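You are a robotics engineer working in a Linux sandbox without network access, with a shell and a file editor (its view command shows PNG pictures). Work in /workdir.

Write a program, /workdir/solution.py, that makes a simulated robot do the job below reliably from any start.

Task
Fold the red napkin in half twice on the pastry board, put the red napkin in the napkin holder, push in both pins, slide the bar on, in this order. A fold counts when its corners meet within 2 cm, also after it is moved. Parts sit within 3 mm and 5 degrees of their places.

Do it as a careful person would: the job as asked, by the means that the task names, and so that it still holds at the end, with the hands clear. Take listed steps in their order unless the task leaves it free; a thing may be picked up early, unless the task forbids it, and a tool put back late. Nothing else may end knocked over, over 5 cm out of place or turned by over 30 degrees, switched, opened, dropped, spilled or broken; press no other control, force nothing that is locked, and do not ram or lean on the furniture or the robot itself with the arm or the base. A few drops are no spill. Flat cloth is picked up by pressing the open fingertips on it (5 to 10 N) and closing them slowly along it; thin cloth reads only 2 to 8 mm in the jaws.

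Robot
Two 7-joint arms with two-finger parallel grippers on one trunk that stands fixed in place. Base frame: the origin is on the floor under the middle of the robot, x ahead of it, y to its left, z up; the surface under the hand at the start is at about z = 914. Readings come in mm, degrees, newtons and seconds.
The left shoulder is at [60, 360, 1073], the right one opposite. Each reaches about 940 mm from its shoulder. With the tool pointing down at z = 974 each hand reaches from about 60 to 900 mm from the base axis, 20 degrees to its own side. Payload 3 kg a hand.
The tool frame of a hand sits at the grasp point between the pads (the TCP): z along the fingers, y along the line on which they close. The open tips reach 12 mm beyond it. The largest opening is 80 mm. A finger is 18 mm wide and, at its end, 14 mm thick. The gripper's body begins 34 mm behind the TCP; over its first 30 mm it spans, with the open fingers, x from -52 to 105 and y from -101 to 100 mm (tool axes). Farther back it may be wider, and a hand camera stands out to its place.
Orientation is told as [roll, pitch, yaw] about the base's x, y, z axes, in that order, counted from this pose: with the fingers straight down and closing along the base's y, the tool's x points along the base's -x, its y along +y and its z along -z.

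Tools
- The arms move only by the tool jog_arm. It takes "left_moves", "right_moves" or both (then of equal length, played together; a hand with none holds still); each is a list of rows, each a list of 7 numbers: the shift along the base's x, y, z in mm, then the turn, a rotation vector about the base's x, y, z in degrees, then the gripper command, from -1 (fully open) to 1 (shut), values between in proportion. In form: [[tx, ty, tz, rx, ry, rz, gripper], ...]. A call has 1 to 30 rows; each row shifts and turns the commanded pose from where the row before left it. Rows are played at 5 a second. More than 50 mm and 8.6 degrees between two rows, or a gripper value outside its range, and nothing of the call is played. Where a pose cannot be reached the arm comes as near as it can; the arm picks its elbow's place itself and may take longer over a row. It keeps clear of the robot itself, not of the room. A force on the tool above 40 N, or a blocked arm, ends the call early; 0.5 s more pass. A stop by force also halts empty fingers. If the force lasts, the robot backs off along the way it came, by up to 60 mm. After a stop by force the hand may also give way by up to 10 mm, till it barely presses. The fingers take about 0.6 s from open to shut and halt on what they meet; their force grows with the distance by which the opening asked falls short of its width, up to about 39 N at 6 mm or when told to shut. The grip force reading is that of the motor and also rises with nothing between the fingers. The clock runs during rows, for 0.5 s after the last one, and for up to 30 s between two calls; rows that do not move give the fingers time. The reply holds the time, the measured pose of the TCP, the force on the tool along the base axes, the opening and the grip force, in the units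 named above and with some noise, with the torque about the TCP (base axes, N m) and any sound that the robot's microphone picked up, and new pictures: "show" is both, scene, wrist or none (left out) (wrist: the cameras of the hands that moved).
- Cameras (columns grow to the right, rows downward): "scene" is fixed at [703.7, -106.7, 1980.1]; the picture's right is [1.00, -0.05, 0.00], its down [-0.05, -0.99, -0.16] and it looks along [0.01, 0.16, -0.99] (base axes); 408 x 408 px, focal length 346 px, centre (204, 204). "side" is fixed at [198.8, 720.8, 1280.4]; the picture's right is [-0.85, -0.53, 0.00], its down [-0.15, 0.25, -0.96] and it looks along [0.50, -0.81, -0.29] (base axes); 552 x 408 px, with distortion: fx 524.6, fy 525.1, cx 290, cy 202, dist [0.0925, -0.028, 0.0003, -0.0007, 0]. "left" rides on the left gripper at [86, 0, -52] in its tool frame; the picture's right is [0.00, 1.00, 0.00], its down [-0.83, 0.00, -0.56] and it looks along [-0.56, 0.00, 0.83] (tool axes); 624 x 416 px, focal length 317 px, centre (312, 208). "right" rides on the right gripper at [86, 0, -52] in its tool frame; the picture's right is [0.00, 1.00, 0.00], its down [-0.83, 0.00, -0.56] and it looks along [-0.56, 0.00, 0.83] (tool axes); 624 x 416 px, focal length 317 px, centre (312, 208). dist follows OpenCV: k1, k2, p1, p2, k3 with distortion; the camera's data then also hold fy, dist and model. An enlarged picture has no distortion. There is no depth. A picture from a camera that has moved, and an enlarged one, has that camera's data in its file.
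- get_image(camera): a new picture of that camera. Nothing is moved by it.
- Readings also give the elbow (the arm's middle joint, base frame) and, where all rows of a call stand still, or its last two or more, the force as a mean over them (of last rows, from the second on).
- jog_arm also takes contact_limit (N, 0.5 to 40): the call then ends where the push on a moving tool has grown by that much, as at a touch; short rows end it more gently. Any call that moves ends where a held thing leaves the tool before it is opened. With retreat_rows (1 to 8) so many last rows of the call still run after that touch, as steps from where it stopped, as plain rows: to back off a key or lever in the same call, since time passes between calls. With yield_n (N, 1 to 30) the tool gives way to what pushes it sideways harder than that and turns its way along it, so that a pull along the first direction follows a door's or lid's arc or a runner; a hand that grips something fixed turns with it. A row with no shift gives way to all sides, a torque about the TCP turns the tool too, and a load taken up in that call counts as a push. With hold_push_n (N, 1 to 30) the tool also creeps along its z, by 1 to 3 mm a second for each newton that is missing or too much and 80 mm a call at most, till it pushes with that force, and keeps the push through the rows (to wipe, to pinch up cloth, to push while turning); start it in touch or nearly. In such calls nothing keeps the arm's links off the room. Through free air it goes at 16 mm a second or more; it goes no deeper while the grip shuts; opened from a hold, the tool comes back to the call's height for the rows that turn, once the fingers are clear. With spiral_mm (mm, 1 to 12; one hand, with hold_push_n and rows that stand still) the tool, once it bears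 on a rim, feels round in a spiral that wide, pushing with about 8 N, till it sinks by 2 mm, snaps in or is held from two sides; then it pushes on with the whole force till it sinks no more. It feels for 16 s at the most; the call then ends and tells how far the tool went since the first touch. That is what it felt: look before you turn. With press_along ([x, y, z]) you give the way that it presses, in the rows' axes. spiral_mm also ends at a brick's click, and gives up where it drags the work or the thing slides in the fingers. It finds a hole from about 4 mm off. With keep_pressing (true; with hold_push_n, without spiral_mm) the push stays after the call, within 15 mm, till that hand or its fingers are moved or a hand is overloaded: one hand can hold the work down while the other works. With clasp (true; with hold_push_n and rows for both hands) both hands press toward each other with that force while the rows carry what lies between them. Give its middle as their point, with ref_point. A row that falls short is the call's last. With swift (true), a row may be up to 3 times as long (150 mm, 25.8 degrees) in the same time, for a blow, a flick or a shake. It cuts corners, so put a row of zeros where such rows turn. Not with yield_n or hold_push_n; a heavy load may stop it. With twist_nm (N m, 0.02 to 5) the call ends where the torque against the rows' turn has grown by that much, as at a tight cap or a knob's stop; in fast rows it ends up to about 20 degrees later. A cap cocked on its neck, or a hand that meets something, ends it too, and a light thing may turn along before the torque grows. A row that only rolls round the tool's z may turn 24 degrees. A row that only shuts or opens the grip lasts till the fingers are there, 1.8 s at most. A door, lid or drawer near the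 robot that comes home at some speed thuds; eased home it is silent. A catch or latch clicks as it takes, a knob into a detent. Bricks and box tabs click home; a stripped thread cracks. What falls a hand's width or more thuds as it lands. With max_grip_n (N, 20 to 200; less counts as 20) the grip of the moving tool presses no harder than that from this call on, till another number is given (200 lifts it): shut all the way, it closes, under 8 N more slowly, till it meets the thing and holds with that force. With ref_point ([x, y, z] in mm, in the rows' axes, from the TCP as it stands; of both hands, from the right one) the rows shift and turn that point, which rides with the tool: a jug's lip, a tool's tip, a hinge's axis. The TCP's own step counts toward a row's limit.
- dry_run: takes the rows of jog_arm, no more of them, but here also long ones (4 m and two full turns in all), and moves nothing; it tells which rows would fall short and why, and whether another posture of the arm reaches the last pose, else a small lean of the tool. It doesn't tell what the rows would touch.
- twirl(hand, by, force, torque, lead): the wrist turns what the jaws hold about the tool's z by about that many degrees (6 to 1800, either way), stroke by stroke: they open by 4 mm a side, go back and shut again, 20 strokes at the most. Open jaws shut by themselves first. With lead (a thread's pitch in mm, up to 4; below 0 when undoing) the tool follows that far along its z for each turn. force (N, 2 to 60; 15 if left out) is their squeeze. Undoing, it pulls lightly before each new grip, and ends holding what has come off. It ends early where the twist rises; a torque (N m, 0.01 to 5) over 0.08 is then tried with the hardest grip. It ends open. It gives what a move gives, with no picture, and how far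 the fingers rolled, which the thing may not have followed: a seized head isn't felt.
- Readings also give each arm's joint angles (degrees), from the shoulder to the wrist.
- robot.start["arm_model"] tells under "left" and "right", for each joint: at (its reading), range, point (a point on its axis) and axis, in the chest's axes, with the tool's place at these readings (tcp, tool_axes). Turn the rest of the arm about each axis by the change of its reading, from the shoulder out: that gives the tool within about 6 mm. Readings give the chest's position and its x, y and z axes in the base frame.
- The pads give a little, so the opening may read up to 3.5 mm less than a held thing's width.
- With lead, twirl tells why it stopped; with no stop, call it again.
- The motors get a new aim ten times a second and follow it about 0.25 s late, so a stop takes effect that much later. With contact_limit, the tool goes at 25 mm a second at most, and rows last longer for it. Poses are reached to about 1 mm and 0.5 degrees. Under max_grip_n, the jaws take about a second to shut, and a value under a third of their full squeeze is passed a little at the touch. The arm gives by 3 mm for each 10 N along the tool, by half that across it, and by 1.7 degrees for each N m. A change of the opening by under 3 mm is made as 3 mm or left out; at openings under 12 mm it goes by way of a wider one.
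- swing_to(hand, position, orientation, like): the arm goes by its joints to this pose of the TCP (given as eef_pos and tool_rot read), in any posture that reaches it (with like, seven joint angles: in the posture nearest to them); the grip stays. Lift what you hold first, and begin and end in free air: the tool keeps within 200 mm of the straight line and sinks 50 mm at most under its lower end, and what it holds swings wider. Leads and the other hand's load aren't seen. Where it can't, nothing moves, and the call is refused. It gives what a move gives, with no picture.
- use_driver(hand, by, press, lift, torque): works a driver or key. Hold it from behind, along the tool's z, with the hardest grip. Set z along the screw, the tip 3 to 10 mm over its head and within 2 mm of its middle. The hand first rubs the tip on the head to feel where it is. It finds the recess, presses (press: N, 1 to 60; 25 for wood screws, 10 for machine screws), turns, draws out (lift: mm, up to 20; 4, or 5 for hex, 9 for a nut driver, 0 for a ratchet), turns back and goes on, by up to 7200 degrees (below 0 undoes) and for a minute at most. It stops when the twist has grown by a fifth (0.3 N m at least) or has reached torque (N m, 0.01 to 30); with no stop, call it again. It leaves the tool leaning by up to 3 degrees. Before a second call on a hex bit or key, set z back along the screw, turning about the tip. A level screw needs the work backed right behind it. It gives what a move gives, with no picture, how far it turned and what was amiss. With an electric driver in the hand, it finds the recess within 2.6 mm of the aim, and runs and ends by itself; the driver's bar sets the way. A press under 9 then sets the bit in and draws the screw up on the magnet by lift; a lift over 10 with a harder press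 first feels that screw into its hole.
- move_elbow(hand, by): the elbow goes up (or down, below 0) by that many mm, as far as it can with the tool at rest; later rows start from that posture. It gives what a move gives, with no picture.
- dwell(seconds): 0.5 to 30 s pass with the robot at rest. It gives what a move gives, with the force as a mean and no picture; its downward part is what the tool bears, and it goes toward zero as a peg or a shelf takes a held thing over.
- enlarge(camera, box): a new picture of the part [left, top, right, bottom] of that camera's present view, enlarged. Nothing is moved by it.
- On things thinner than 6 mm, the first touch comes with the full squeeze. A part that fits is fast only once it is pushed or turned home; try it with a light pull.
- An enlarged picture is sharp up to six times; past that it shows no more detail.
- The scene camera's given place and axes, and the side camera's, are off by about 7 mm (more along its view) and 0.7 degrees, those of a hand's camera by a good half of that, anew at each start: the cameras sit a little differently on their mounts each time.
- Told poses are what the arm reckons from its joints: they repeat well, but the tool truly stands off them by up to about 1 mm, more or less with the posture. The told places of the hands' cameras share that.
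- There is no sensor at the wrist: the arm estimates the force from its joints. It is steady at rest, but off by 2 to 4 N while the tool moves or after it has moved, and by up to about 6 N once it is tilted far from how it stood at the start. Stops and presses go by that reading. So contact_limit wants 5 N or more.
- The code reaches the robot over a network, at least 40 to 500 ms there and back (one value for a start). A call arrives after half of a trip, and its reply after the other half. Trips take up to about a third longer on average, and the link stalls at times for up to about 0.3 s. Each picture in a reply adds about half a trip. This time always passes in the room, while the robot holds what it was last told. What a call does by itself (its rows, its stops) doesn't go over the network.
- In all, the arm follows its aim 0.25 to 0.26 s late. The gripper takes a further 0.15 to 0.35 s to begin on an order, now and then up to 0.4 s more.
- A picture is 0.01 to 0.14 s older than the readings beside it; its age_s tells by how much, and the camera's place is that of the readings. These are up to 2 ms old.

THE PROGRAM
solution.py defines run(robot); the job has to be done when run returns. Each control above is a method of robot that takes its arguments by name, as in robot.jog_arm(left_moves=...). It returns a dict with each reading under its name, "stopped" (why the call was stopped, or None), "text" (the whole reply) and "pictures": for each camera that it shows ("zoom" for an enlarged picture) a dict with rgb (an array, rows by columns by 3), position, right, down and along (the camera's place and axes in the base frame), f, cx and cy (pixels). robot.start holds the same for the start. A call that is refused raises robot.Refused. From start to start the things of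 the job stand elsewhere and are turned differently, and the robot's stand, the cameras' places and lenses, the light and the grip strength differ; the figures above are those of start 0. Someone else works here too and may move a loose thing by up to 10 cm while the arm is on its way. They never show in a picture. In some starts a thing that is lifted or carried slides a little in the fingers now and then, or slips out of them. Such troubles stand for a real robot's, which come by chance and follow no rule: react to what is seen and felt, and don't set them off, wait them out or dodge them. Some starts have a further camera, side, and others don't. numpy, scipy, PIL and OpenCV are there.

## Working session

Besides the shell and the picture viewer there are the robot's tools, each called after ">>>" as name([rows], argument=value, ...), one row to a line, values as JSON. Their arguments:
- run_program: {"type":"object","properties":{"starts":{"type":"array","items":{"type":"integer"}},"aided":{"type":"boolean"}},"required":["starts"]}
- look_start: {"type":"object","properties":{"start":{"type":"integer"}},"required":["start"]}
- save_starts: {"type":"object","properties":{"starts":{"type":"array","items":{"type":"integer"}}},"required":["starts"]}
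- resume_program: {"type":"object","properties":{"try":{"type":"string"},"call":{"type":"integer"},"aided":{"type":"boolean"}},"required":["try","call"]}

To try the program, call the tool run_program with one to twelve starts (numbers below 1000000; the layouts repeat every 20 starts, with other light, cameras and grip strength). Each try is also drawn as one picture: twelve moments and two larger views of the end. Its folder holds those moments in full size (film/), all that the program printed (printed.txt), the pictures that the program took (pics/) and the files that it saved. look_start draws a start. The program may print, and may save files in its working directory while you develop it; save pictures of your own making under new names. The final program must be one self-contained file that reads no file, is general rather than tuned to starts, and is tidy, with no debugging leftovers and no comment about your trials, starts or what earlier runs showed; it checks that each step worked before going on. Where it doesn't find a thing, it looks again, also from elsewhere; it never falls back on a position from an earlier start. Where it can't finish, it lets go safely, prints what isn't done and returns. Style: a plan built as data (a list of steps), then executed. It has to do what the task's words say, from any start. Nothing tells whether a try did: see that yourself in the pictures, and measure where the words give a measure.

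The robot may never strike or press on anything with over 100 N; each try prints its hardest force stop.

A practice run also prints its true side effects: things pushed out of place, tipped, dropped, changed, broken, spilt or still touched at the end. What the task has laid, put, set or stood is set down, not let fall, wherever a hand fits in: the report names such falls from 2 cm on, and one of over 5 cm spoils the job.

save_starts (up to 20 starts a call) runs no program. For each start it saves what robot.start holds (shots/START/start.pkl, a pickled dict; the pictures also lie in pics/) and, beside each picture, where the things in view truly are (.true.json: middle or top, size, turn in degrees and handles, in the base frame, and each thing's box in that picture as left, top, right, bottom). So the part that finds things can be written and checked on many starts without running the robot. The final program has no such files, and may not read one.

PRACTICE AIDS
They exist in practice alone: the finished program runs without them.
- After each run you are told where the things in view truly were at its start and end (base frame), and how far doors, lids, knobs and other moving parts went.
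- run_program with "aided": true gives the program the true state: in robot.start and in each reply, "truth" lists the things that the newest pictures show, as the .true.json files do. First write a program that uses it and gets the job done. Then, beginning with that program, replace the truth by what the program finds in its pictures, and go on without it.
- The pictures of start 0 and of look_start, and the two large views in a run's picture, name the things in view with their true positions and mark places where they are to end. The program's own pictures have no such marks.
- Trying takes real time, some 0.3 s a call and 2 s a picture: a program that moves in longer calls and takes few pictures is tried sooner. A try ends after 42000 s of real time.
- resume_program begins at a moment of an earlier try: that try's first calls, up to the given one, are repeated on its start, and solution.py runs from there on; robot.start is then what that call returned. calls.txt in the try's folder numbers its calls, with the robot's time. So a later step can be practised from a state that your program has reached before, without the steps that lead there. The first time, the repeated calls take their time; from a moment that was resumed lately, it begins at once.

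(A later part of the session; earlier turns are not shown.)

>>> run_program(starts=[424,425,426,427,428,429,430,431,432,433,434,435], aided=false)

```text
start 424: the program ran to its end; ended at 447 s after 218 calls; force stops 0; side effects: none; picture: runs/079_start424/film.png
truly, at the start (base frame, mm): red napkin middle [714.0, 8.0, 928.0], its own corners [[561.0, 148.0, 927.0], [568.0, -133.0, 927.0], [864.0, -136.0, 926.0], [859.0, 158.0, 927.0]], 98% lying open; pastry board top [716.0, 43.0, 926.0], turned -91.0 degrees; napkin holder top [690.0, -300.0, 922.0], turned 0.0 degrees; weight bar middle [689.0, 304.0, 923.0], turned 2.0 degrees; brass pin middle [613.0, 409.0, 946.0], turned -127.0 degrees; brass pin middle [654.0, 379.0, 946.0], turned -127.0 degrees; bottle stopper middle [661.0, 253.0, 924.0], turned -174.0 degrees; napkin holder middle [690.0, -300.0, 927.0], turned 0.0 degrees; pin block middle [634.0, 394.0, 924.0], turned -37.0 degrees; pastry board middle [716.0, 43.0, 920.0], turned -91.0 degrees
truly, at the end (base frame, mm): red napkin middle [689.0, -306.0, 924.0], its own corners [[758.0, -231.0, 925.0], [755.0, -232.0, 924.0], [759.0, -235.0, 923.0], [757.0, -231.0, 926.0]], 26% lying open; pastry board top [716.0, 42.0, 926.0], turned -91.0 degrees; napkin holder top [690.0, -300.0, 922.0], turned 0.0 degrees; weight bar middle [690.0, -301.0, 949.0], turned 0.0 degrees; brass pin middle [574.0, -301.0, 950.0], turned -135.0 degrees; brass pin middle [806.0, -301.0, 950.0], turned -134.0 degrees; pin block middle [633.0, 394.0, 924.0], turned -37.0 degrees; napkin holder middle [690.0, -300.0, 927.0], turned 0.0 degrees; bottle stopper middle [661.0, 253.0, 924.0], turned -174.0 degrees; cutlery drawer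 middle [736.0, -255.0, 786.0], slid to 0.0 (shut 0.0, open 380.0); pastry board middle [716.0, 42.0, 920.0], turned -91.0 degrees; towel drawer middle [737.0, 172.0, 787.0], slid to 0.0 (shut 0.0, open 380.0); wrap drawer middle [740.0, 527.0, 789.0], slid to 0.0 (shut 0.0, open 380.0); tea towel middle [960.0, 501.0, 917.0], its own corners [[793.0, 615.0, 915.0], [795.0, 611.0, 917.0], [802.0, 612.0, 918.0], [807.0, 612.0, 920.0]], 27% lying open
truly, parts that move: cutlery drawer slides from 0 (shut) to 380 (open) mm: 0 at the start, 0 to 0 on the way, 0 at the end; towel drawer slides from 0 (shut) to 380 (open) mm: 0 at the start, 0 to 0 on the way, 0 at the end; wrap drawer slides from 0 (shut) to 380 (open) mm: 0 at the start, 0 to 0 on the way, 0 at the end
slide the bar on: the bar has been moved
Done.

start 425: the program ran to its end; ended at 290 s after 187 calls; force stops 0; side effects: none; picture: runs/079_start425/film.png
truly, at the start (base frame, mm): red napkin middle [722.0, 29.0, 928.0], its own corners [[573.0, 173.0, 927.0], [573.0, -108.0, 927.0], [869.0, -118.0, 927.0], [871.0, 175.0, 927.0]], 96% lying open; pastry board top [730.0, 24.0, 926.0], turned -93.0 degrees; napkin holder top [690.0, -300.0, 922.0], turned 0.0 degrees; weight bar middle [722.0, 313.0, 923.0], turned 5.0 degrees; brass pin middle [602.0, 401.0, 946.0], turned -60.0 degrees; brass pin middle [645.0, 427.0, 946.0], turned -60.0 degrees; napkin holder middle [690.0, -300.0, 927.0], turned 0.0 degrees; bottle stopper middle [661.0, 254.0, 924.0], turned -174.0 degrees; pin block middle [624.0, 414.0, 924.0], turned 30.0 degrees; pastry board middle [730.0, 24.0, 920.0], turned -93.0 degrees; cutlery drawer middle [736.0, -255.0, 786.0], slid to 0.0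 (shut 0.0, open 380.0)
truly, at the end (base frame, mm): red napkin middle [692.0, -302.0, 924.0], its own corners [[763.0, -230.0, 925.0], [759.0, -231.0, 924.0], [766.0, -235.0, 923.0], [764.0, -230.0, 926.0]], 26% lying open; pastry board top [730.0, 24.0, 926.0], turned -93.0 degrees; napkin holder top [690.0, -300.0, 922.0], turned 0.0 degrees; weight bar middle [689.0, -300.0, 949.0], turned 0.0 degrees; brass pin middle [806.0, -301.0, 950.0], turned -65.0 degrees; brass pin middle [574.0, -300.0, 950.0], turned -65.0 degrees; pin block middle [623.0, 414.0, 924.0], turned 30.0 degrees; napkin holder middle [690.0, -300.0, 927.0], turned 0.0 degrees; bottle stopper middle [661.0, 254.0, 924.0], turned -174.0 degrees; cutlery drawer middle [736.0, -255.0, 786.0], slid to 0.0 (shut 0.0, open 380.0); towel drawer middle [737.0, 172.0, 787.0], slid to 0.0 (shut 0.0, open 380.0); pastry board middle [730.0, 24.0, 920.0], turned -93.0 degrees; tea towel middle [960.0, 502.0, 917.0], its own corners [[793.0, 616.0, 915.0], [795.0, 611.0, 917.0], [802.0, 612.0, 918.0], [806.0, 612.0, 920.0]], 27% lying open
truly, parts that move: cutlery drawer slides from 0 (shut) to 380 (open) mm: 0 at the start, 0 to 0 on the way, 0 at the end; towel drawer slides from 0 (shut) to 380 (open) mm: 0 at the start, 0 to 0 on the way, 0 at the end; wrap drawer slides from 0 (shut) to 380 (open) mm: 0 at the start, 0 to 0 on the way, 0 at the end
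Done.

start 426: the program ran to its end; ended at 402 s after 278 calls; force stops 0; side effects: none; picture: runs/079_start426/film.png
truly, at the start (base frame, mm): red napkin middle [724.0, -9.0, 926.0], its own corners [[575.0, 132.0, 915.0], [579.0, -149.0, 915.0], [873.0, -154.0, 927.0], [870.0, 140.0, 927.0]], 97% lying open; pastry board top [807.0, -38.0, 926.0], turned -90.0 degrees; napkin holder top [690.0, -350.0, 922.0], turned 0.0 degrees; weight bar middle [669.0, 257.0, 923.0], turned 4.0 degrees; brass pin middle [705.0, 327.0, 946.0], turned -57.0 degrees; brass pin middle [747.0, 354.0, 946.0], turned -57.0 degrees; napkin holder middle [690.0, -350.0, 927.0], turned 0.0 degrees; bottle stopper middle [661.0, 203.0, 924.0], turned -174.0 degrees; pastry board middle [807.0, -38.0, 920.0], turned -90.0 degrees; cutlery drawer middle [736.0, -305.0, 786.0], slid to 0.0 (shut 0.0, open 380.0); pin block middle [726.0, 341.0, 924.0], turned 33.0 degrees
truly, at the end (base frame, mm): red napkin middle [694.0, -352.0, 924.0], its own corners [[766.0, -280.0, 925.0], [762.0, -282.0, 924.0], [766.0, -286.0, 923.0], [766.0, -280.0, 926.0]], 26% lying open; pastry board top [807.0, -42.0, 926.0], turned -89.0 degrees; napkin holder top [691.0, -350.0, 922.0], turned 0.0 degrees; weight bar middle [691.0, -350.0, 949.0], turned 0.0 degrees; brass pin middle [807.0, -350.0, 950.0], turned -45.0 degrees; brass pin middle [575.0, -350.0, 950.0], turned -45.0 degrees; napkin holder middle [691.0, -350.0, 927.0], turned 0.0 degrees; pin block middle [729.0, 341.0, 924.0], turned 34.0 degrees; bottle stopper middle [661.0, 203.0, 924.0], turned -174.0 degrees; cutlery drawer middle [736.0, -305.0, 786.0], slid to 0.0 (shut 0.0, open 380.0); wrap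 drawer middle [740.0, 477.0, 789.0], slid to 0.0 (shut 0.0, open 380.0); pastry board middle [807.0, -42.0, 920.0], turned -89.0 degrees; towel drawer middle [737.0, 122.0, 787.0], slid to 0.0 (shut 0.0, open 380.0); tea towel middle [960.0, 451.0, 917.0], its own corners [[793.0, 565.0, 915.0], [795.0, 561.0, 917.0], [802.0, 562.0, 918.0], [807.0, 562.0, 920.0]], 27% lying open
truly, parts that move: cutlery drawer slides from 0 (shut) to 380 (open) mm: 0 at the start, 0 to 0 on the way, 0 at the end; towel drawer slides from 0 (shut) to 380 (open) mm: 0 at the start, 0 to 0 on the way, 0 at the end; wrap drawer slides from 0 (shut) to 380 (open) mm: 0 at the start, 0 to 0 on the way, 0 at the end
put in the far pin: stopped in row 3 (right hand): the held thing left the tool; the commanded pose is now the measured one
slide the bar on: stopped in row 5 (right hand): the held thing left the tool; the commanded pose is now the measured one
slide the bar on: the bar has been moved
Done.

start 427: the program ran to its end; ended at 464 s after 330 calls; force stops 0; side effects: none; picture: runs/079_start427/film.png
truly, at the start (base frame, mm): red napkin middle [752.0, -31.0, 927.0], its own corners [[602.0, 110.0, 920.0], [606.0, -171.0, 927.0], [902.0, -176.0, 927.0], [898.0, 118.0, 927.0]], 98% lying open; pastry board top [784.0, -22.0, 926.0], turned -93.0 degrees; napkin holder top [690.0, -350.0, 922.0], turned 0.0 degrees; weight bar middle [572.0, 313.0, 923.0], turned 88.0 degrees; brass pin middle [673.0, 274.0, 946.0], turned -74.0 degrees; brass pin middle [721.0, 288.0, 946.0], turned -74.0 degrees; napkin holder middle [690.0, -350.0, 927.0], turned 0.0 degrees; bottle stopper middle [661.0, 203.0, 924.0], turned -174.0 degrees; pin block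 middle [697.0, 281.0, 924.0], turned 16.0 degrees; pastry board middle [784.0, -22.0, 920.0], turned -93.0 degrees; cutlery drawer middle [736.0, -305.0, 786.0], slid to 0.0 (shut 0.0, open 380.0)
truly, at the end (base frame, mm): red napkin middle [692.0, -353.0, 924.0], its own corners [[764.0, -282.0, 925.0], [760.0, -283.0, 924.0], [765.0, -286.0, 923.0], [763.0, -282.0, 926.0]], 26% lying open; pastry board top [784.0, -22.0, 926.0], turned -93.0 degrees; napkin holder top [690.0, -350.0, 922.0], turned 0.0 degrees; weight bar middle [689.0, -352.0, 949.0], turned -180.0 degrees; brass pin middle [806.0, -350.0, 950.0], turned -75.0 degrees; brass pin middle [574.0, -351.0, 950.0], turned -75.0 degrees; napkin holder middle [690.0, -350.0, 927.0], turned 0.0 degrees; pin block middle [699.0, 281.0, 924.0], turned 16.0 degrees; bottle stopper middle [661.0, 203.0, 924.0], turned -174.0 degrees; cutlery drawer middle [736.0, -305.0, 786.0], slid to 0.0 (shut 0.0, open 380.0); wrap drawer middle [740.0, 477.0, 789.0], slid to 0.0 (shut 0.0, open 380.0); towel drawer middle [737.0, 122.0, 787.0], slid to 0.0 (shut 0.0, open 380.0); pastry board middle [784.0, -22.0, 920.0], turned -93.0 degrees; tea towel middle [960.0, 451.0, 917.0], its own corners [[793.0, 565.0, 915.0], [795.0, 561.0, 917.0], [802.0, 562.0, 918.0], [807.0, 562.0, 920.0]], 27% lying open
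truly, parts that move: cutlery drawer slides from 0 (shut) to 380 (open) mm: 0 at the start, 0 to 0 on the way, 0 at the end; towel drawer slides from 0 (shut) to 380 (open) mm: 0 at the start, 0 to 0 on the way, 0 at the end; wrap drawer slides from 0 (shut) to 380 (open) mm: 0 at the start, 0 to 0 on the way, 0 at the end
slide the bar on: stopped in row 12 (left hand): the held thing left the tool; the commanded pose is now the measured one
slide the bar on: the part is not in the right hand
slide the bar on: stopped in row 2 (right hand): the held thing left the tool; the commanded pose is now the measured one
slide the bar on: stopped in row 2 (right hand): the held thing left the tool; the commanded pose is now the measured one
slide the bar on: stopped in row 2 (right hand): the held thing left the tool; the commanded pose is now the measured one
Done.

start 428: the program ran to its end; ended at 310 s after 205 calls; force stops 0; side effects: none; picture: runs/079_start428/film.png
truly, at the start (base frame, mm): red napkin middle [757.0, 6.0, 927.0], its own corners [[610.0, 152.0, 927.0], [606.0, -129.0, 924.0], [901.0, -144.0, 927.0], [908.0, 149.0, 927.0]], 98% lying open; pastry board top [794.0, 11.0, 926.0], turned -88.0 degrees; napkin holder top [690.0, -300.0, 922.0], turned 0.0 degrees; weight bar middle [708.0, 317.0, 923.0], turned 4.0 degrees; brass pin middle [576.0, 423.0, 946.0], turned -117.0 degrees; brass pin middle [621.0, 401.0, 946.0], turned -117.0 degrees; bottle stopper middle [661.0, 253.0, 924.0], turned -174.0 degrees; pin block middle [598.0, 412.0, 924.0], turned -27.0 degrees; napkin holder middle [690.0, -300.0, 927.0], turned 0.0 degrees; pastry board middle [794.0, 11.0, 920.0], turned -88.0 degrees; towel drawer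 middle [737.0, 172.0, 787.0], slid to 0.0 (shut 0.0, open 380.0)
truly, at the end (base frame, mm): red napkin middle [693.0, -300.0, 924.0], its own corners [[764.0, -228.0, 925.0], [760.0, -229.0, 924.0], [764.0, -231.0, 923.0], [764.0, -228.0, 926.0]], 24% lying open; pastry board top [794.0, 11.0, 926.0], turned -88.0 degrees; napkin holder top [690.0, -300.0, 922.0], turned 0.0 degrees; weight bar middle [690.0, -301.0, 949.0], turned 0.0 degrees; brass pin middle [574.0, -300.0, 950.0], turned -111.0 degrees; brass pin middle [806.0, -300.0, 950.0], turned -110.0 degrees; pin block middle [597.0, 412.0, 924.0], turned -27.0 degrees; napkin holder middle [690.0, -300.0, 927.0], turned 0.0 degrees; bottle stopper middle [661.0, 253.0, 924.0], turned -174.0 degrees; cutlery drawer middle [736.0, -255.0, 786.0], slid to 0.0 (shut 0.0, open 380.0); towel drawer middle [737.0, 172.0, 787.0], slid to 0.0 (shut 0.0, open 380.0); wrap drawer middle [740.0, 527.0, 789.0], slid to 0.0 (shut 0.0, open 380.0); pastry board middle [794.0, 11.0, 920.0], turned -88.0 degrees; tea towel middle [960.0, 501.0, 917.0], its own corners [[793.0, 615.0, 915.0], [795.0, 611.0, 917.0], [802.0, 612.0, 918.0], [807.0, 612.0, 920.0]], 27% lying open
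truly, parts that move: towel drawer slides from 0 (shut) to 380 (open) mm: 0 at the start, 0 to 0 on the way, 0 at the end; cutlery drawer slides from 0 (shut) to 380 (open) mm: 0 at the start, 0 to 0 on the way, 0 at the end; wrap drawer slides from 0 (shut) to 380 (open) mm: 0 at the start, 0 to 0 on the way, 0 at the end
Done.

start 429: the program ran to its end; ended at 338 s after 220 calls; force stops 0; side effects: none; picture: runs/079_start429/film.png
truly, at the start (base frame, mm): red napkin middle [746.0, 9.0, 928.0], its own corners [[603.0, 159.0, 927.0], [591.0, -122.0, 927.0], [887.0, -144.0, 927.0], [901.0, 149.0, 926.0]], 98% lying open; pastry board top [714.0, 13.0, 926.0], turned -91.0 degrees; napkin holder top [690.0, -300.0, 922.0], turned 0.0 degrees; weight bar middle [822.0, 307.0, 923.0], turned 4.0 degrees; brass pin middle [677.0, 406.0, 946.0], turned -117.0 degrees; brass pin middle [722.0, 383.0, 946.0], turned -117.0 degrees; napkin holder middle [690.0, -300.0, 927.0], turned 0.0 degrees; bottle stopper middle [661.0, 253.0, 924.0], turned -174.0 degrees; pastry board middle [714.0, 13.0, 920.0], turned -91.0 degrees; pin block middle [699.0, 394.0, 924.0], turned -27.0 degrees; cutlery drawer middle [736.0, -255.0, 786.0], slid to 0.0 (shut 0.0, open 380.0)
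truly, at the end (base frame, mm): red napkin middle [692.0, -304.0, 924.0], its own corners [[764.0, -233.0, 925.0], [760.0, -234.0, 924.0], [764.0, -237.0, 923.0], [763.0, -232.0, 926.0]], 26% lying open; pastry board top [714.0, 13.0, 926.0], turned -91.0 degrees; napkin holder top [690.0, -300.0, 922.0], turned 0.0 degrees; weight bar middle [688.0, -301.0, 949.0], turned 0.0 degrees; brass pin middle [573.0, -300.0, 950.0], turned -116.0 degrees; brass pin middle [805.0, -300.0, 950.0], turned -119.0 degrees; napkin holder middle [690.0, -300.0, 927.0], turned 0.0 degrees; bottle stopper middle [660.0, 260.0, 924.0], turned -179.0 degrees; pin block middle [699.0, 394.0, 924.0], turned -27.0 degrees; cutlery drawer middle [736.0, -255.0, 786.0], slid to 0.0 (shut 0.0, open 380.0); towel drawer middle [737.0, 172.0, 787.0], slid to 0.0 (shut 0.0, open 380.0); pastry board middle [714.0, 13.0, 920.0], turned -91.0 degrees; wrap drawer middle [740.0, 527.0, 789.0], slid to 0.0 (shut 0.0, open 380.0); tea towel middle [960.0, 501.0, 917.0], its own corners [[793.0, 615.0, 915.0], [795.0, 611.0, 917.0], [802.0, 612.0, 918.0], [807.0, 612.0, 920.0]], 27% lying open
truly, parts that move: cutlery drawer slides from 0 (shut) to 380 (open) mm: 0 at the start, 0 to 0 on the way, 0 at the end; towel drawer slides from 0 (shut) to 380 (open) mm: 0 at the start, 0 to 0 on the way, 0 at the end; wrap drawer slides from 0 (shut) to 380 (open) mm: 0 at the start, 0 to 0 on the way, 0 at the end
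slide the bar on: stopped in row 7 (left hand): the held thing left the tool; the commanded pose is now the measured one
Done.

start 430: the program ran to its end; ended at 348 s after 236 calls; force stops 0; side effects: none; picture: runs/079_start430/film.png
truly, at the start (base frame, mm): red napkin middle [727.0, 42.0, 928.0], its own corners [[573.0, 180.0, 927.0], [582.0, -100.0, 927.0], [879.0, -101.0, 927.0], [871.0, 193.0, 927.0]], 98% lying open; pastry board top [730.0, 16.0, 926.0], turned -88.0 degrees; napkin holder top [690.0, -300.0, 922.0], turned 0.0 degrees; weight bar middle [750.0, 328.0, 923.0], turned 0.0 degrees; brass pin middle [622.0, 393.0, 946.0], turned -83.0 degrees; brass pin middle [672.0, 399.0, 946.0], turned -83.0 degrees; bottle stopper middle [661.0, 253.0, 924.0], turned -174.0 degrees; pin block middle [647.0, 396.0, 924.0], turned 7.0 degrees; napkin holder middle [690.0, -300.0, 927.0], turned 0.0 degrees; pastry board middle [730.0, 16.0, 920.0], turned -88.0 degrees
truly, at the end (base frame, mm): red napkin middle [693.0, -304.0, 924.0], its own corners [[766.0, -234.0, 925.0], [762.0, -237.0, 924.0], [766.0, -239.0, 923.0], [766.0, -233.0, 926.0]], 27% lying open; pastry board top [730.0, 16.0, 926.0], turned -88.0 degrees; napkin holder top [690.0, -300.0, 922.0], turned 0.0 degrees; weight bar middle [691.0, -300.0, 949.0], turned 0.0 degrees; brass pin middle [806.0, -300.0, 950.0], turned -75.0 degrees; brass pin middle [574.0, -300.0, 950.0], turned -75.0 degrees; pin block middle [650.0, 397.0, 924.0], turned 7.0 degrees; napkin holder middle [690.0, -300.0, 927.0], turned 0.0 degrees; bottle stopper middle [661.0, 253.0, 924.0], turned -174.0 degrees; cutlery drawer middle [736.0, -255.0, 786.0], slid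 to 0.0 (shut 0.0, open 380.0); towel drawer middle [737.0, 172.0, 787.0], slid to 0.0 (shut 0.0, open 380.0); pastry board middle [730.0, 16.0, 920.0], turned -88.0 degrees; wrap drawer middle [740.0, 527.0, 789.0], slid to 0.0 (shut 0.0, open 380.0); tea towel middle [960.0, 501.0, 917.0], its own corners [[793.0, 615.0, 915.0], [795.0, 611.0, 917.0], [802.0, 612.0, 918.0], [807.0, 612.0, 920.0]], 27% lying open
truly, parts that move: cutlery drawer slides from 0 (shut) to 380 (open) mm: 0 at the start, 0 to 0 on the way, 0 at the end; towel drawer slides from 0 (shut) to 380 (open) mm: 0 at the start, 0 to 0 on the way, 0 at the end; wrap drawer slides from 0 (shut) to 380 (open) mm: 0 at the start, 0 to 0 on the way, 0 at the end
put in the near pin: stopped in row 4 (left hand): the held thing left the tool; the commanded pose is now the measured one
slide the bar on: stopped in row 12 (left hand): the held thing left the tool; the commanded pose is now the measured one
Done.

start 431: the program ran to its end; ended at 478 s after 294 calls; force stops 0; side effects: none; picture: runs/079_start431/film.png
truly, at the start (base frame, mm): red napkin middle [728.0, 9.0, 928.0], its own corners [[563.0, 133.0, 927.0], [596.0, -146.0, 927.0], [892.0, -120.0, 927.0], [858.0, 172.0, 927.0]], 98% lying open; pastry board top [736.0, 25.0, 926.0], turned -88.0 degrees; napkin holder top [690.0, -300.0, 922.0], turned 0.0 degrees; weight bar middle [727.0, 319.0, 923.0], turned 6.0 degrees; brass pin middle [599.0, 405.0, 946.0], turned -109.0 degrees; brass pin middle [647.0, 388.0, 946.0], turned -109.0 degrees; napkin holder middle [690.0, -300.0, 927.0], turned 0.0 degrees; pin block middle [623.0, 396.0, 924.0], turned -19.0 degrees; bottle stopper middle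 [661.0, 253.0, 924.0], turned -174.0 degrees; pastry board middle [736.0, 25.0, 920.0], turned -88.0 degrees; cutlery drawer middle [736.0, -255.0, 786.0], slid to 0.0 (shut 0.0, open 380.0)
truly, at the end (base frame, mm): red napkin middle [686.0, -305.0, 924.0], its own corners [[759.0, -236.0, 925.0], [755.0, -237.0, 924.0], [761.0, -240.0, 923.0], [759.0, -235.0, 926.0]], 26% lying open; pastry board top [736.0, 25.0, 926.0], turned -88.0 degrees; napkin holder top [690.0, -298.0, 922.0], turned 0.0 degrees; weight bar middle [690.0, -299.0, 949.0], turned 0.0 degrees; brass pin middle [574.0, -299.0, 950.0], turned -105.0 degrees; brass pin middle [806.0, -298.0, 950.0], turned -105.0 degrees; pin block middle [625.0, 396.0, 924.0], turned -19.0 degrees; napkin holder middle [690.0, -298.0, 927.0], turned 0.0 degrees; bottle stopper middle [651.0, 238.0, 924.0], turned -169.0 degrees; cutlery drawer middle [736.0, -255.0, 786.0], slid to 0.0 (shut 0.0, open 380.0); towel drawer middle [737.0, 172.0, 787.0], slid to 0.0 (shut 0.0, open 380.0); pastry board middle [736.0, 25.0, 920.0], turned -88.0 degrees; wrap drawer middle [740.0, 527.0, 789.0], slid to 0.0 (shut 0.0, open 380.0); tea towel middle [960.0, 501.0, 917.0], its own corners [[793.0, 615.0, 915.0], [795.0, 611.0, 917.0], [802.0, 612.0, 918.0], [807.0, 612.0, 920.0]], 27% lying open
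truly, parts that move: cutlery drawer slides from 0 (shut) to 380 (open) mm: 0 at the start, 0 to 0 on the way, 0 at the end; towel drawer slides from 0 (shut) to 380 (open) mm: 0 at the start, 0 to 0 on the way, 0 at the end; wrap drawer slides from 0 (shut) to 380 (open) mm: 0 at the start, 0 to 0 on the way, 0 at the end
put in the far pin: stopped in row 4 (left hand): the held thing left the tool; the commanded pose is now the measured one
put in the far pin: stopped in row 5 (right hand): the held thing left the tool; the commanded pose is now the measured one
put in the far pin: stopped in row 3 (right hand): the held thing left the tool; the commanded pose is now the measured one
slide the bar on: stopped in row 12 (left hand): the held thing left the tool; the commanded pose is now the measured one
Done.

start 432: the program ran to its end; ended at 310 s after 192 calls; force stops 0; side effects: none; picture: runs/079_start432/film.png
truly, at the start (base frame, mm): red napkin middle [731.0, 40.0, 927.0], its own corners [[583.0, 181.0, 915.0], [587.0, -100.0, 915.0], [880.0, -105.0, 927.0], [877.0, 189.0, 927.0]], 97% lying open; pastry board top [786.0, 19.0, 926.0], turned -88.0 degrees; napkin holder top [690.0, -300.0, 922.0], turned 0.0 degrees; weight bar middle [778.0, 369.0, 923.0], turned -91.0 degrees; brass pin middle [672.0, 322.0, 946.0], turned -58.0 degrees; brass pin middle [714.0, 348.0, 946.0], turned -58.0 degrees; napkin holder middle [690.0, -300.0, 927.0], turned 0.0 degrees; bottle stopper middle [661.0, 253.0, 924.0], turned -174.0 degrees; pin block middle [693.0, 335.0, 924.0], turned 32.0 degrees; cutlery drawer middle [736.0, -255.0, 786.0], slid to 0.0 (shut 0.0, open 380.0); pastry board middle [786.0, 19.0, 920.0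], turned -88.0 degrees
truly, at the end (base frame, mm): red napkin middle [691.0, -302.0, 924.0], its own corners [[763.0, -230.0, 925.0], [758.0, -231.0, 924.0], [764.0, -234.0, 923.0], [762.0, -229.0, 926.0]], 25% lying open; pastry board top [786.0, 17.0, 926.0], turned -87.0 degrees; napkin holder top [690.0, -300.0, 922.0], turned 0.0 degrees; weight bar middle [689.0, -300.0, 949.0], turned 0.0 degrees; brass pin middle [806.0, -300.0, 950.0], turned -52.0 degrees; brass pin middle [574.0, -300.0, 950.0], turned -53.0 degrees; pin block middle [691.0, 334.0, 924.0], turned 32.0 degrees; napkin holder middle [690.0, -300.0, 927.0], turned 0.0 degrees; bottle stopper middle [661.0, 253.0, 924.0], turned -174.0 degrees; cutlery drawer middle [736.0, -255.0, 786.0], slid to 0.0 (shut 0.0, open 380.0); towel drawer middle [737.0, 172.0, 787.0], slid to 0.0 (shut 0.0, open 380.0); wrap drawer middle [740.0, 527.0, 789.0], slid to 0.0 (shut 0.0, open 380.0); pastry board middle [786.0, 17.0, 920.0], turned -87.0 degrees; tea towel middle [960.0, 501.0, 917.0], its own corners [[793.0, 615.0, 915.0], [795.0, 611.0, 917.0], [802.0, 612.0, 918.0], [807.0, 612.0, 920.0]], 27% lying open
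truly, parts that move: cutlery drawer slides from 0 (shut) to 380 (open) mm: 0 at the start, 0 to 0 on the way, 0 at the end; towel drawer slides from 0 (shut) to 380 (open) mm: 0 at the start, 0 to 0 on the way, 0 at the end; wrap drawer slides from 0 (shut) to 380 (open) mm: 0 at the start, 0 to 0 on the way, 0 at the end
Done.

start 433: the program ran to its end; ended at 503 s after 328 calls; force stops 0; side effects: none; picture: runs/079_start433/film.png
truly, at the start (base frame, mm): red napkin middle [744.0, -12.0, 928.0], its own corners [[596.0, 133.0, 927.0], [593.0, -148.0, 927.0], [889.0, -161.0, 927.0], [894.0, 132.0, 927.0]], 99% lying open; pastry board top [763.0, -20.0, 926.0], turned -87.0 degrees; napkin holder top [690.0, -350.0, 922.0], turned 0.0 degrees; weight bar middle [701.0, 270.0, 923.0], turned 5.0 degrees; brass pin middle [646.0, 379.0, 946.0], turned -100.0 degrees; brass pin middle [696.0, 371.0, 946.0], turned -100.0 degrees; pin block middle [671.0, 375.0, 924.0], turned -10.0 degrees; napkin holder middle [690.0, -350.0, 927.0], turned 0.0 degrees; bottle stopper middle [661.0, 203.0, 924.0], turned -174.0 degrees; pastry board middle [763.0, -20.0, 920.0], turned -87.0 degrees; cutlery drawer middle [736.0, -305.0, 786.0], slid to 0.0 (shut 0.0, open 380.0); wrap drawer middle [740.0, 477.0, 789.0], slid to 0.0 (shut 0.0, open 380.0); towel drawer middle [737.0, 122.0, 787.0], slid to 0.0 (shut 0.0, open 380.0); tea towel middle [960.0, 451.0, 917.0], its own corners [[793.0, 565.0, 915.0], [795.0, 561.0, 917.0], [802.0, 562.0, 918.0], [807.0, 562.0, 920.0]], 27% lying open
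truly, at the end (base frame, mm): red napkin middle [696.0, -354.0, 924.0], its own corners [[769.0, -284.0, 925.0], [765.0, -285.0, 924.0], [770.0, -288.0, 923.0], [769.0, -283.0, 926.0]], 27% lying open; pastry board top [763.0, -21.0, 926.0], turned -86.0 degrees; napkin holder top [691.0, -350.0, 922.0], turned 0.0 degrees; weight bar middle [691.0, -351.0, 949.0], turned 0.0 degrees; brass pin middle [575.0, -350.0, 950.0], turned -135.0 degrees; brass pin middle [807.0, -350.0, 950.0], turned -105.0 degrees; pin block middle [677.0, 374.0, 924.0], turned -10.0 degrees; napkin holder middle [691.0, -350.0, 927.0], turned 0.0 degrees; bottle stopper middle [661.0, 203.0, 924.0], turned -174.0 degrees; cutlery drawer middle [736.0, -305.0, 786.0], slid to 0.0 (shut 0.0, open 380.0); wrap drawer middle [740.0, 477.0, 789.0], slid to 0.0 (shut 0.0, open 380.0); pastry board middle [763.0, -21.0, 920.0], turned -86.0 degrees; towel drawer middle [737.0, 122.0, 787.0], slid to 0.0 (shut 0.0, open 380.0); tea towel middle [960.0, 451.0, 917.0], its own corners [[793.0, 565.0, 915.0], [795.0, 561.0, 917.0], [802.0, 562.0, 918.0], [807.0, 562.0, 920.0]], 27% lying open
truly, parts that move: cutlery drawer slides from 0 (shut) to 380 (open) mm: 0 at the start, 0 to 0 on the way, 0 at the end; wrap drawer slides from 0 (shut) to 380 (open) mm: 0 at the start, 0 to 0 on the way, 0 at the end; towel drawer slides from 0 (shut) to 380 (open) mm: 0 at the start, 0 to 0 on the way, 0 at the end
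put in the near pin: stopped in row 4 (left hand): the held thing left the tool; the commanded pose is now the measured one
put in the near pin: stopped in row 14 (left hand): the held thing left the tool; the commanded pose is now the measured one
put in the near pin: stopped in row 1 (right hand): the held thing left the tool; the commanded pose is now the measured one
put in the near pin: the part is not in the right hand
Done.

start 434: the program ran to its end; ended at 271 s after 185 calls; force stops 0; side effects: none; picture: runs/079_start434/film.png
truly, at the start (base frame, mm): red napkin middle [747.0, -15.0, 926.0], its own corners [[592.0, 119.0, 915.0], [615.0, -165.0, 915.0], [903.0, -152.0, 927.0], [886.0, 140.0, 927.0]], 96% lying open; pastry board top [817.0, -31.0, 926.0], turned -89.0 degrees; napkin holder top [690.0, -350.0, 922.0], turned 0.0 degrees; weight bar middle [666.0, 274.0, 923.0], turned 1.0 degrees; brass pin middle [682.0, 367.0, 946.0], turned -108.0 degrees; brass pin middle [729.0, 352.0, 946.0], turned -108.0 degrees; napkin holder middle [690.0, -350.0, 927.0], turned 0.0 degrees; bottle stopper middle [661.0, 204.0, 924.0], turned -174.0 degrees; pin block middle [706.0, 360.0, 924.0], turned -18.0 degrees; pastry board middle [817.0, -31.0, 920.0], turned -89.0 degrees
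truly, at the end (base frame, mm): red napkin middle [691.0, -351.0, 924.0], its own corners [[761.0, -279.0, 925.0], [758.0, -280.0, 924.0], [765.0, -284.0, 923.0], [761.0, -278.0, 926.0]], 26% lying open; pastry board top [817.0, -31.0, 926.0], turned -89.0 degrees; napkin holder top [690.0, -350.0, 922.0], turned 0.0 degrees; weight bar middle [692.0, -350.0, 949.0], turned 0.0 degrees; brass pin middle [575.0, -350.0, 950.0], turned -105.0 degrees; brass pin middle [807.0, -350.0, 950.0], turned -105.0 degrees; napkin holder middle [690.0, -350.0, 927.0], turned 0.0 degrees; pin block middle [709.0, 360.0, 924.0], turned -17.0 degrees; bottle stopper middle [661.0, 204.0, 924.0], turned -174.0 degrees; cutlery drawer middle [736.0, -305.0, 786.0], slid to 0.0 (shut 0.0, open 380.0); wrap drawer middle [740.0, 477.0, 789.0], slid to 0.0 (shut 0.0, open 380.0); towel drawer middle [737.0, 122.0, 787.0], slid to 0.0 (shut 0.0, open 380.0); pastry board middle [817.0, -31.0, 920.0], turned -89.0 degrees; tea towel middle [960.0, 452.0, 917.0], its own corners [[793.0, 566.0, 915.0], [795.0, 561.0, 917.0], [802.0, 562.0, 918.0], [806.0, 562.0, 920.0]], 27% lying open
truly, parts that move: cutlery drawer slides from 0 (shut) to 380 (open) mm: 0 at the start, 0 to 0 on the way, 0 at the end; towel drawer slides from 0 (shut) to 380 (open) mm: 0 at the start, 0 to 0 on the way, 0 at the end; wrap drawer slides from 0 (shut) to 380 (open) mm: 0 at the start, 0 to 0 on the way, 0 at the end
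Done.

start 435: the program ran to its end; ended at 296 s after 192 calls; force stops 0; side effects: none; picture: runs/079_start435/film.png
truly, at the start (base frame, mm): red napkin middle [731.0, 3.0, 928.0], its own corners [[590.0, 155.0, 927.0], [574.0, -126.0, 927.0], [869.0, -153.0, 927.0], [888.0, 140.0, 927.0]], 97% lying open; pastry board top [754.0, 20.0, 926.0], turned -90.0 degrees; napkin holder top [690.0, -300.0, 922.0], turned 0.0 degrees; weight bar middle [713.0, 332.0, 923.0], turned -2.0 degrees; brass pin middle [668.0, 390.0, 946.0], turned -91.0 degrees; brass pin middle [718.0, 389.0, 946.0], turned -91.0 degrees; bottle stopper middle [661.0, 253.0, 924.0], turned -174.0 degrees; pin block middle [693.0, 390.0, 924.0], turned -1.0 degrees; napkin holder middle [690.0, -300.0, 927.0], turned 0.0 degrees; pastry board middle [754.0, 20.0, 920.0], turned -90.0 degrees
truly, at the end (base frame, mm): red napkin middle [693.0, -305.0, 924.0], its own corners [[765.0, -235.0, 925.0], [761.0, -236.0, 924.0], [767.0, -239.0, 923.0], [765.0, -234.0, 926.0]], 26% lying open; pastry board top [754.0, 20.0, 926.0], turned -90.0 degrees; napkin holder top [689.0, -300.0, 922.0], turned 0.0 degrees; weight bar middle [688.0, -302.0, 949.0], turned 0.0 degrees; brass pin middle [805.0, -301.0, 950.0], turned -96.0 degrees; brass pin middle [573.0, -301.0, 950.0], turned -105.0 degrees; napkin holder middle [689.0, -300.0, 927.0], turned 0.0 degrees; bottle stopper middle [661.0, 253.0, 924.0], turned -174.0 degrees; pin block middle [695.0, 390.0, 924.0], turned -1.0 degrees; cutlery drawer middle [736.0, -255.0, 786.0], slid to 0.0 (shut 0.0, open 380.0); towel drawer middle [737.0, 172.0, 787.0], slid to 0.0 (shut 0.0, open 380.0); pastry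 board middle [754.0, 20.0, 920.0], turned -90.0 degrees; wrap drawer middle [740.0, 527.0, 789.0], slid to 0.0 (shut 0.0, open 380.0); tea towel middle [960.0, 501.0, 917.0], its own corners [[793.0, 615.0, 915.0], [795.0, 611.0, 917.0], [802.0, 612.0, 918.0], [807.0, 612.0, 920.0]], 27% lying open
truly, parts that move: cutlery drawer slides from 0 (shut) to 380 (open) mm: 0 at the start, 0 to 0 on the way, 0 at the end; towel drawer slides from 0 (shut) to 380 (open) mm: 0 at the start, 0 to 0 on the way, 0 at the end; wrap drawer slides from 0 (shut) to 380 (open) mm: 0 at the start, 0 to 0 on the way, 0 at the end
Done.
```

```bash
cd /workdir && for s in 429 431; do n=$(grep -n "FAIL fetch_bar" runs/079_start$s/log.txt | head -1 | cut -d: -f1); echo == $s; sed -n "$((n-6)),$((n+40))p" runs/079_start$s/log.txt | grep -v ">>" | cut -c1-150; done
```

```text
== 429
  #167 t=250.6/1 | l 734.1,324.5,951.1 r0,0,2 F1.9,0.3,-0.7 g32.5  
  #168 t=252.8/2 | l 733.6,324.2,928.3 r0,0,2 F0.6,0.2,0.1 g32.5 {'contact_limit': 10} 
  #169 t=254.1/2 | l 733.5,324.1,928.2 r0,0,2 F0.6,0.5,0.3 g21.8  
  #170 t=255.3/2 | l 733.9,323.9,963.2 r0,0,2 F-0.6,0,-2.8 g21.8  
  #171 t=257.2/3 | l 666.8,159.6,963.2 r0,0,-47 F1.3,1.6,-0.3 g0.0  stopped in row 7 (left hand): the held thing left the tool; the commanded pose is 
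FAIL fetch_bar Failed('stopped in row 7 (left hand): the held thing left the tool; the commanded pose is now the measured one') 
  #172 t=258.6/1 | l 666.8,159.6,963.2 r-0,0,-47 F0.8,1.1,0 g30.0  
  #173 t=259.6/1 | l 666.7,159.3,1040.2 r-0,0,-47 F-0.1,0.1,-2.2 g30.0  
  #174 t=260.6/1 | r 597.7,-329.7,1089.2 r1,0,90 F-0.3,0.7,0 g80.0  
  #175 t=261.5/1 | r 595.7,-328.9,1088.5 r1,0,90 F-0.3,0.6,0.3 g80.0  
ACT bar_is_on
  #176 t=264.1/2 | l 600,329.1,1089.5 r0,0,-90 F-0.2,-0.1,-0.2 g30.0 | r 685.3,-331.7,1094.1 r1,0,90 F-0.7,-0.2,-0.1 g80.0  
    view v177_bar_is_on_r
GOAL bar_is_on False [684.5,-302 yaw -0.8 134x127]
ACT fetch_bar
  #178 t=266.9/2 | l 700.2,130.1,1130 r0,0,-90 F-1.2,1,0.1 g80.0 | r 697.4,-129.6,1129.5 r1,0,90 F-0.4,0,-0.3 g80.0  
    view v179_fetch_bar_l
    view v180_fetch_bar_r
    = find_board [712.5,11.6 yaw -0.9 350x350]
  #181 t=269.5/2 | l 667.8,160.2,1119.8 r0,0,-90 F0.2,0.3,0.3 g80.0 | r 596.6,-330.1,1088.8 r1,0,90 F-0.1,0.1,0.1 g80.0  
    view v182_fetch_bar_l
    ? find_bar FAILED the bar is not in view
  #183 t=271.5/2 | l 680.4,120.4,1120 r0,0,-90 F-0.3,0.3,-0.1 g80.0 | r 597,-329.5,1089.2 r1,0,90 F-0.4,0.4,0.5 g80.0  
    view v184_fetch_bar_l
    ? find_bar FAILED the bar is not in view
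  #185 t=274.8/3 | l 600.9,289.1,1120 r0,0,-90 F0,3.2,-1.8 g80.0 | r 596.9,-329.4,1089.3 r1,0,90 F-0.6,-0.3,0.2 g80.0  
    view v186_fetch_bar_l
    = find_bar [690.5,220.7 yaw -15.8 254x22]
  #187 t=278.0/3 | l 699.6,249.4,1050.2 r-0,0,-106 F-1.3,0.8,-0.5 g80.0  
    view v188_fetch_bar_l
    = find_bar [693.6,217.6 yaw -16.3 254x22]
  #189 t=281.8/3 | l 694.2,218.3,980 r0,0,-16 F0,1.4,-0.6 g32.0  
  #190 t=282.6/1 | l 694.3,217.6,959.4 r-0,0,-16 F-0.6,0.3,-1.1 g32.0  
  #191 t=283.4/1 | l 693.5,218,957.9 r0,0,-16 F0.6,1,-0.6 g32.0  
  #192 t=285.6/3 | l 693.9,217.8,937.1 r-0,0,-16 F-2,2.4,3.5 g31.9 {'contact_limit': 10} 
  #193 t=286.9/2 | l 694,217.7,936.8 r0,-0,-16 F-1.9,1.9,2.3 g21.8  
  #194 t=288.1/2 | l 693.5,217.7,961.5 r0,-0,-16 F1.2,1.2,-4.1 g21.8  
  #195 t=290.7/4 | l 607.5,13.8,962.1 r0,0,-91 F0.7,1.3,-2.7 g21.8  
  #196 t=294.2/6 | l 607,13.1,941 r0,0,-91 F1.3,1.6,-1.6 g21.8 {'contact_limit': 8} stopped in row 14 (left hand): the force on the tool changed by as
  #197 t=295.4/2 | l 607.1,13.5,941.2 r0,-0,-91 F0.4,-0.1,-0.8 g31.8  
  #198 t=296.7/1 | l 607,13.6,986.4 r-0,-0,-91 F0.1,0.7,-1.5 g31.8  
ACT grip_bar
  #199 t=299.2/2 | l 608.2,227.9,1076.1 r0,-1,-90 F0.3,0.7,0.6 g79.7 | r 604.4,-107.4,1039.6 r1,0,50 F0.8,1.8,0.8 g32.5  
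  #200 t=302.1/3 | r 569.4,13.1,1011 r1,0,-0 F0.1,0.7,-0.8 g32.5  
    view v201_grip_bar_l
== 431
  #239 t=381.9/1 | l 727.9,318.1,950 r0,0,6 F0.6,-1.6,2.6 g32.3  
  #240 t=384.3/2 | l 728.1,318.1,926.6 r0,0,6 F1.6,-1.5,1.8 g32.3 {'contact_limit': 10} 
  #241 t=385.7/1 | l 727.8,318.1,926.4 r0,-0,6 F-0.2,-0.5,1 g22.0  
  #242 t=387.1/2 | l 727.8,317.7,963.3 r0,-0,6 F1.6,-1.4,-1.6 g22.0  
  #243 t=390.3/4 | l 632.2,19.6,963.3 r0,-0,-88 F2.7,-1.6,0.8 g0.0  stopped in row 12 (left hand): the held thing left the tool; the commanded pose is
FAIL fetch_bar Failed('stopped in row 12 (left hand): the held thing left the tool; the commanded pose is now the measured one') 
  #244 t=391.7/1 | l 631.8,19.7,963.4 r0,-0,-88 F1.9,-2.1,1.1 g30.0  
  #245 t=392.9/1 | l 631.5,20,1040.7 r0,-0,-88 F1.5,-1.5,1.4 g30.0  
  #246 t=393.9/1 | r 599.1,-330,1089.4 r0,0,90 F-0.7,0.1,-0.3 g80.2  
  #247 t=394.9/1 | r 598.3,-330.3,1089.2 r0,0,90 F0,0.2,-0.3 g80.2  
ACT bar_is_on
  #248 t=397.4/2 | l 599.6,330.6,1089.3 r-0,-0,-90 F2,-0.7,1.7 g30.0 | r 689.4,-329.7,1094.1 r0,0,90 F-2,0.1,1.1 g80.2  
    view v249_bar_is_on_r
GOAL bar_is_on False [686,-303.5 yaw -2.2 134x129]
ACT fetch_bar
  #250 t=399.9/1 | l 699.8,130.5,1129.4 r-0,0,-90 F1,-1.1,0.8 g79.4 | r 699.3,-130.5,1128.8 r0,0,90 F-0.7,-0.6,-0.5 g80.2  
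    view v251_fetch_bar_l
    view v252_fetch_bar_r
    = find_board [736.6,23.9 yaw 1.8 350x350]
  #253 t=403.0/2 | l 632.1,20.7,1119.8 r0,0,-90 F1.3,-1,1.7 g79.4 | r 599.5,-329.7,1088.5 r0,0,90 F-1.3,0.4,0.5 g80.2  
    view v254_fetch_bar_l
    ? find_bar FAILED the bar is not in view
  #255 t=407.2/3 | l 600.2,329.9,1090.1 r-0,-0,-90 F1.9,-0.8,1.3 g79.4 | r 679.8,-81.8,1119.2 r0,0,90 F-0.3,-0.7,0.3 g80.2  
    view v256_fetch_bar_r
    = find_bar [632.1,24.5 yaw -87.3 254x22]
  #257 t=412.1/3 | r 602.1,22,1049.2 r0,0,3 F-1.3,-1.2,0.3 g80.2  
    view v258_fetch_bar_r
    = find_bar [631.3,24.1 yaw -86.8 254x22]
  #259 t=416.3/3 | r 629.9,24,984.4 r0,0,94 F-1.1,0,0.5 g32.3  
  #260 t=417.3/1 | r 630.1,24.1,962.3 r0,0,93 F-1.4,-0.1,0.2 g32.3  
  #261 t=418.4/1 | r 631.8,23.5,962.9 r0,-0,93 F-0.9,-0.4,0 g32.3  
  #262 t=419.4/1 | r 631.5,23.8,962.5 r0,-0,93 F-0.9,-0.5,0 g32.3  
  #263 t=421.8/2 | r 631.1,24.1,939 r0,-0,93 F0.3,-0.2,0.6 g32.3 {'contact_limit': 10} 
  #264 t=423.2/2 | r 631.1,24.1,939.2 r0,-0,93 F0.5,0,0.7 g21.7  
  #265 t=424.4/2 | r 630.6,24,962.4 r0,-0,93 F-0.8,0.1,-3 g21.7  
  #266 t=425.3/1 | r 631.6,20.8,962.6 r0,-0,92 F-1.2,1.4,-1.9 g21.7  
  #267 t=429.2/6 | r 631.5,20.6,939.4 r0,-0,92 F-1.3,-0.2,-2 g22.0 {'contact_limit': 8} stopped in row 15 (right hand): the force on the tool changed 
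  #268 t=430.4/1 | r 631.6,20.7,939.6 r0,-0,92 F-1.2,-0.3,0.4 g31.9  
  #269 t=431.7/1 | r 631.6,20.4,984.3 r0,-0,92 F-0.3,0.1,0.2 g31.9  
ACT grip_bar
  #270 t=434.5/2 | l 631.9,236.8,1075.9 r-0,-0,-90 F1.3,-2.6,-0.2 g79.4 | r 631.5,-99.4,1040.1 r-0,0,50 F-0.2,0.5,0.4 g31.9  
  #271 t=436.6/1 | r 596.4,20.1,1012.2 r-0,0,-0 F0.5,-0.5,0.8 g31.9  
    view v272_grip_bar_l
    view v273_grip_bar_r
    = find_bar [632,20 yaw -88.0 254x22]
```

```bash
cd /workdir && s=431; n=$(grep -n "FAIL fetch_pin" runs/079_start$s/log.txt | head -1 | cut -d: -f1); sed -n "$((n-3)),$((n+50))p" runs/079_start$s/log.txt | grep -v -E ">>|upright_pins \[\]" | cut -c1-130; ls runs/079_start431/v*_l.png | tr '\n' ' '
```

```text
  #84 t=132.4/2 | l 647.1,389.9,963.1 r0,0,-90 F0.9,-0.7,3.6 g7.6  
  #85 t=134.0/3 | l 647.2,390.2,1000.8 r0,0,-90 F0,-1.6,0.7 g0.0  stopped in row 4 (left hand): the held thing left the tool; the 
FAIL fetch_pin Failed('stopped in row 4 (left hand): the held thing left the tool; the commanded pose is now the measured one') 
  #86 t=135.4/2 | l 647.2,390.1,1000.9 r0,0,-90 F0,-1.7,0.7 g30.0  
  #87 t=136.3/1 | l 646.9,390.2,1040.2 r0,0,-90 F0.7,-0.6,0.6 g30.0  
  #88 t=137.3/1 | r 599.4,-331,1090.2 r-0,-0,90 F0.3,-0.3,-0.3 g80.2  
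  #89 t=138.3/1 | r 598.8,-332.1,1090.2 r-0,-0,90 F0.8,0,-0.3 g80.2  
ACT pin_stands
  #90 t=139.7/1 | l 599.3,330.3,1090 r0,0,-90 F1.1,-0.3,0.1 g30.0 | r 690.9,-346.3,1095.9 r-0,-0,90 F-0.7,0.4,0.7 g80.2  
    view v091_pin_stands_r
    = find_holder [691,-301 yaw 0.0 210x210]
GOAL pin_stands False [686,-303.5 yaw -2.2 134x129]
ACT fetch_pin
  #92 t=142.4/2 | l 700.5,130.2,1129.8 r0,0,-90 F1.3,-1.2,0.5 g80.2 | r 699.2,-130.8,1130.1 r-0,0,90 F0.1,-0.3,0.3 g80.2  
    view v093_fetch_pin_l
    view v094_fetch_pin_r
    = find_board [736.7,23.8 yaw 1.7 350x350]
  #95 t=145.7/2 | l 647.3,390.6,1081.6 r0,-0,-90 F-0.5,-0.4,2.3 g80.2 | r 599.4,-331.8,1090.2 r-0,-0,90 F-1.2,-0.4,-0.1 g80.2  
  #96 t=146.6/1 | l 612.7,391.3,1080.1 r0,-0,-90 F0.8,-2.2,-0.3 g80.2  
    view v097_fetch_pin_l
  #98 t=148.2/1 | l 682.8,390.8,1081.1 r-0,0,-90 F1.8,-1.3,1.4 g80.2  
    view v099_fetch_pin_l
    = upright_pins [[601.5, 408.8, 926.0]]
    = upright_pins [[646.9, 389.2, 934.0], [601.1, 405.2, 934.0]]
    = upright_pins [[602.0, 404.6, 934.0], [648.1, 388.9, 934.0]]
  #100 t=150.1/1 | l 646.7,390,1007.1 r0,-0,-90 F-0.1,-1.1,0.3 g31.5  
    view v101_fetch_pin_l
    = upright_pins [[602.1, 405.1, 934.0], [647.7, 389.3, 934.0]]
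  #102 t=151.5/1 | l 647.9,390,991.7 r0,0,-90 F0.9,-0.8,1.7 g31.5  
  #103 t=152.5/1 | l 648.2,389.1,991.5 r0,-0,-90 F1.5,-1.3,2.8 g31.5  
  #104 t=155.3/3 | l 647.7,389,962.8 r0,-0,-90 F-0.1,-2.5,1.2 g31.5 {'contact_limit': 10} 
  #105 t=156.8/2 | l 647.8,389.1,963 r0,-0,-90 F0,-2.4,1.3 g7.6  
  #106 t=158.4/3 | l 647.4,389,1001.4 r0,-0,-90 F0.4,-1.1,0.7 g7.6  
  #107 t=161.8/6 | l 632.4,20.2,1000.9 r-0,-0,-88 F1.2,-0.2,-0.4 g7.6  
  #108 t=166.3/7 | l 632.6,20,970.9 r-0,-0,-88 F2.2,0.2,1.1 g7.6 {'contact_limit': 8} stopped in row 19 (left hand): the force on 
  #109 t=167.6/2 | l 632.6,20,970.9 r-0,-0,-88 F2.2,0.2,1.4 g31.5  
  #110 t=169.0/2 | l 632.2,19.7,1015.6 r-0,-0,-88 F2,-1.3,2.4 g31.5  
ACT insert_pin
  #111 t=171.6/2 | l 598.9,329.5,1090 r0,0,-90 F-1.2,-3.2,-0.5 g31.5 | r 630.3,-79.6,1039.1 r-0,0,90 F-0.3,-1.2,-0.5 g80.2  
  #112 t=173.5/1 | r 630.5,20.2,1013.3 r-0,0,90 F0,-1.2,1 g32.3  
    view v113_insert_pin_r
    = upright_pins [[633.2, 18.1, 926.0]]
  #114 t=174.9/1 | r 632.8,17.3,998.9 r-0,0,90 F-0.6,-0.3,0.8 g32.3  
  #115 t=175.9/1 | r 632.6,18.3,998.7 r-0,0,90 F-0.4,-0.3,1.1 g32.3  
  #116 t=178.6/3 | r 632.5,18.2,971 r-0,0,90 F-0.6,0,0.9 g32.3 {'contact_limit': 10} 
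  #117 t=180.0/2 | r 632.5,18.2,970.7 r-0,0,90 F-0.5,0,0.9 g7.6  
  #118 t=181.4/2 | r 632.4,18,1001 r-0,0,90 F-0.2,0.1,0 g7.6  
  #119 t=183.2/2 | r 694,-94,1004.9 r-0,-0,90 F-0.4,-0.1,0.1 g0.0  stopped in row 5 (right hand): the held thing left the tool; th
FAIL insert_pin Failed('stopped in row 5 (right hand): the held thing left the tool; the commanded pose is now the measured one') 
  #120 t=184.5/2 | l 599.7,329.6,1089.6 r0,0,-90 F0.4,-0.5,2 g61.6  
runs/079_start431/v002_calibrate_l.png runs/079_start431/v005_calibrate_l.png runs/079_start431/v008_calibrate_l.png runs/079_start431/v011_calibrate_l.png runs/079_start431/v014_measures_l.png runs/079_start431/v017_fold_once_l.png runs/079_start431/v032_measures_l.png runs/079_start431/v049_measures_l.png runs/079_start431/v052_measures_l.png runs/079_start431/v074_fetch_pin_l.png runs/079_start431/v076_fetch_pin_l.png runs/079_start431/v078_fetch_pin_l.png runs/079_start431/v093_fetch_pin_l.png runs/079_start431/v097_fetch_pin_l.png runs/079_start431/v099_fetch_pin_l.png runs/079_start431/v101_fetch_pin_l.png runs/079_start431/v127_fetch_pin_l.png runs/079_start431/v147_fetch_pin_l.png runs/079_start431/v195_fetch_pin_l.png runs/079_start431/v197_fetch_pin_l.png runs/079_start431/v199_fetch_pin_l.png runs/079_start431/v234_fetch_bar_l.png runs/079_start431/v236_fetch_bar_l.png runs/079_start431/v251_fetch_bar_l.png runs/079_start431/v254_fetch_bar_l.png runs/079_start431/v272_grip_bar_l.png runs/079_start431/v279_grip_bar_l.png 
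```

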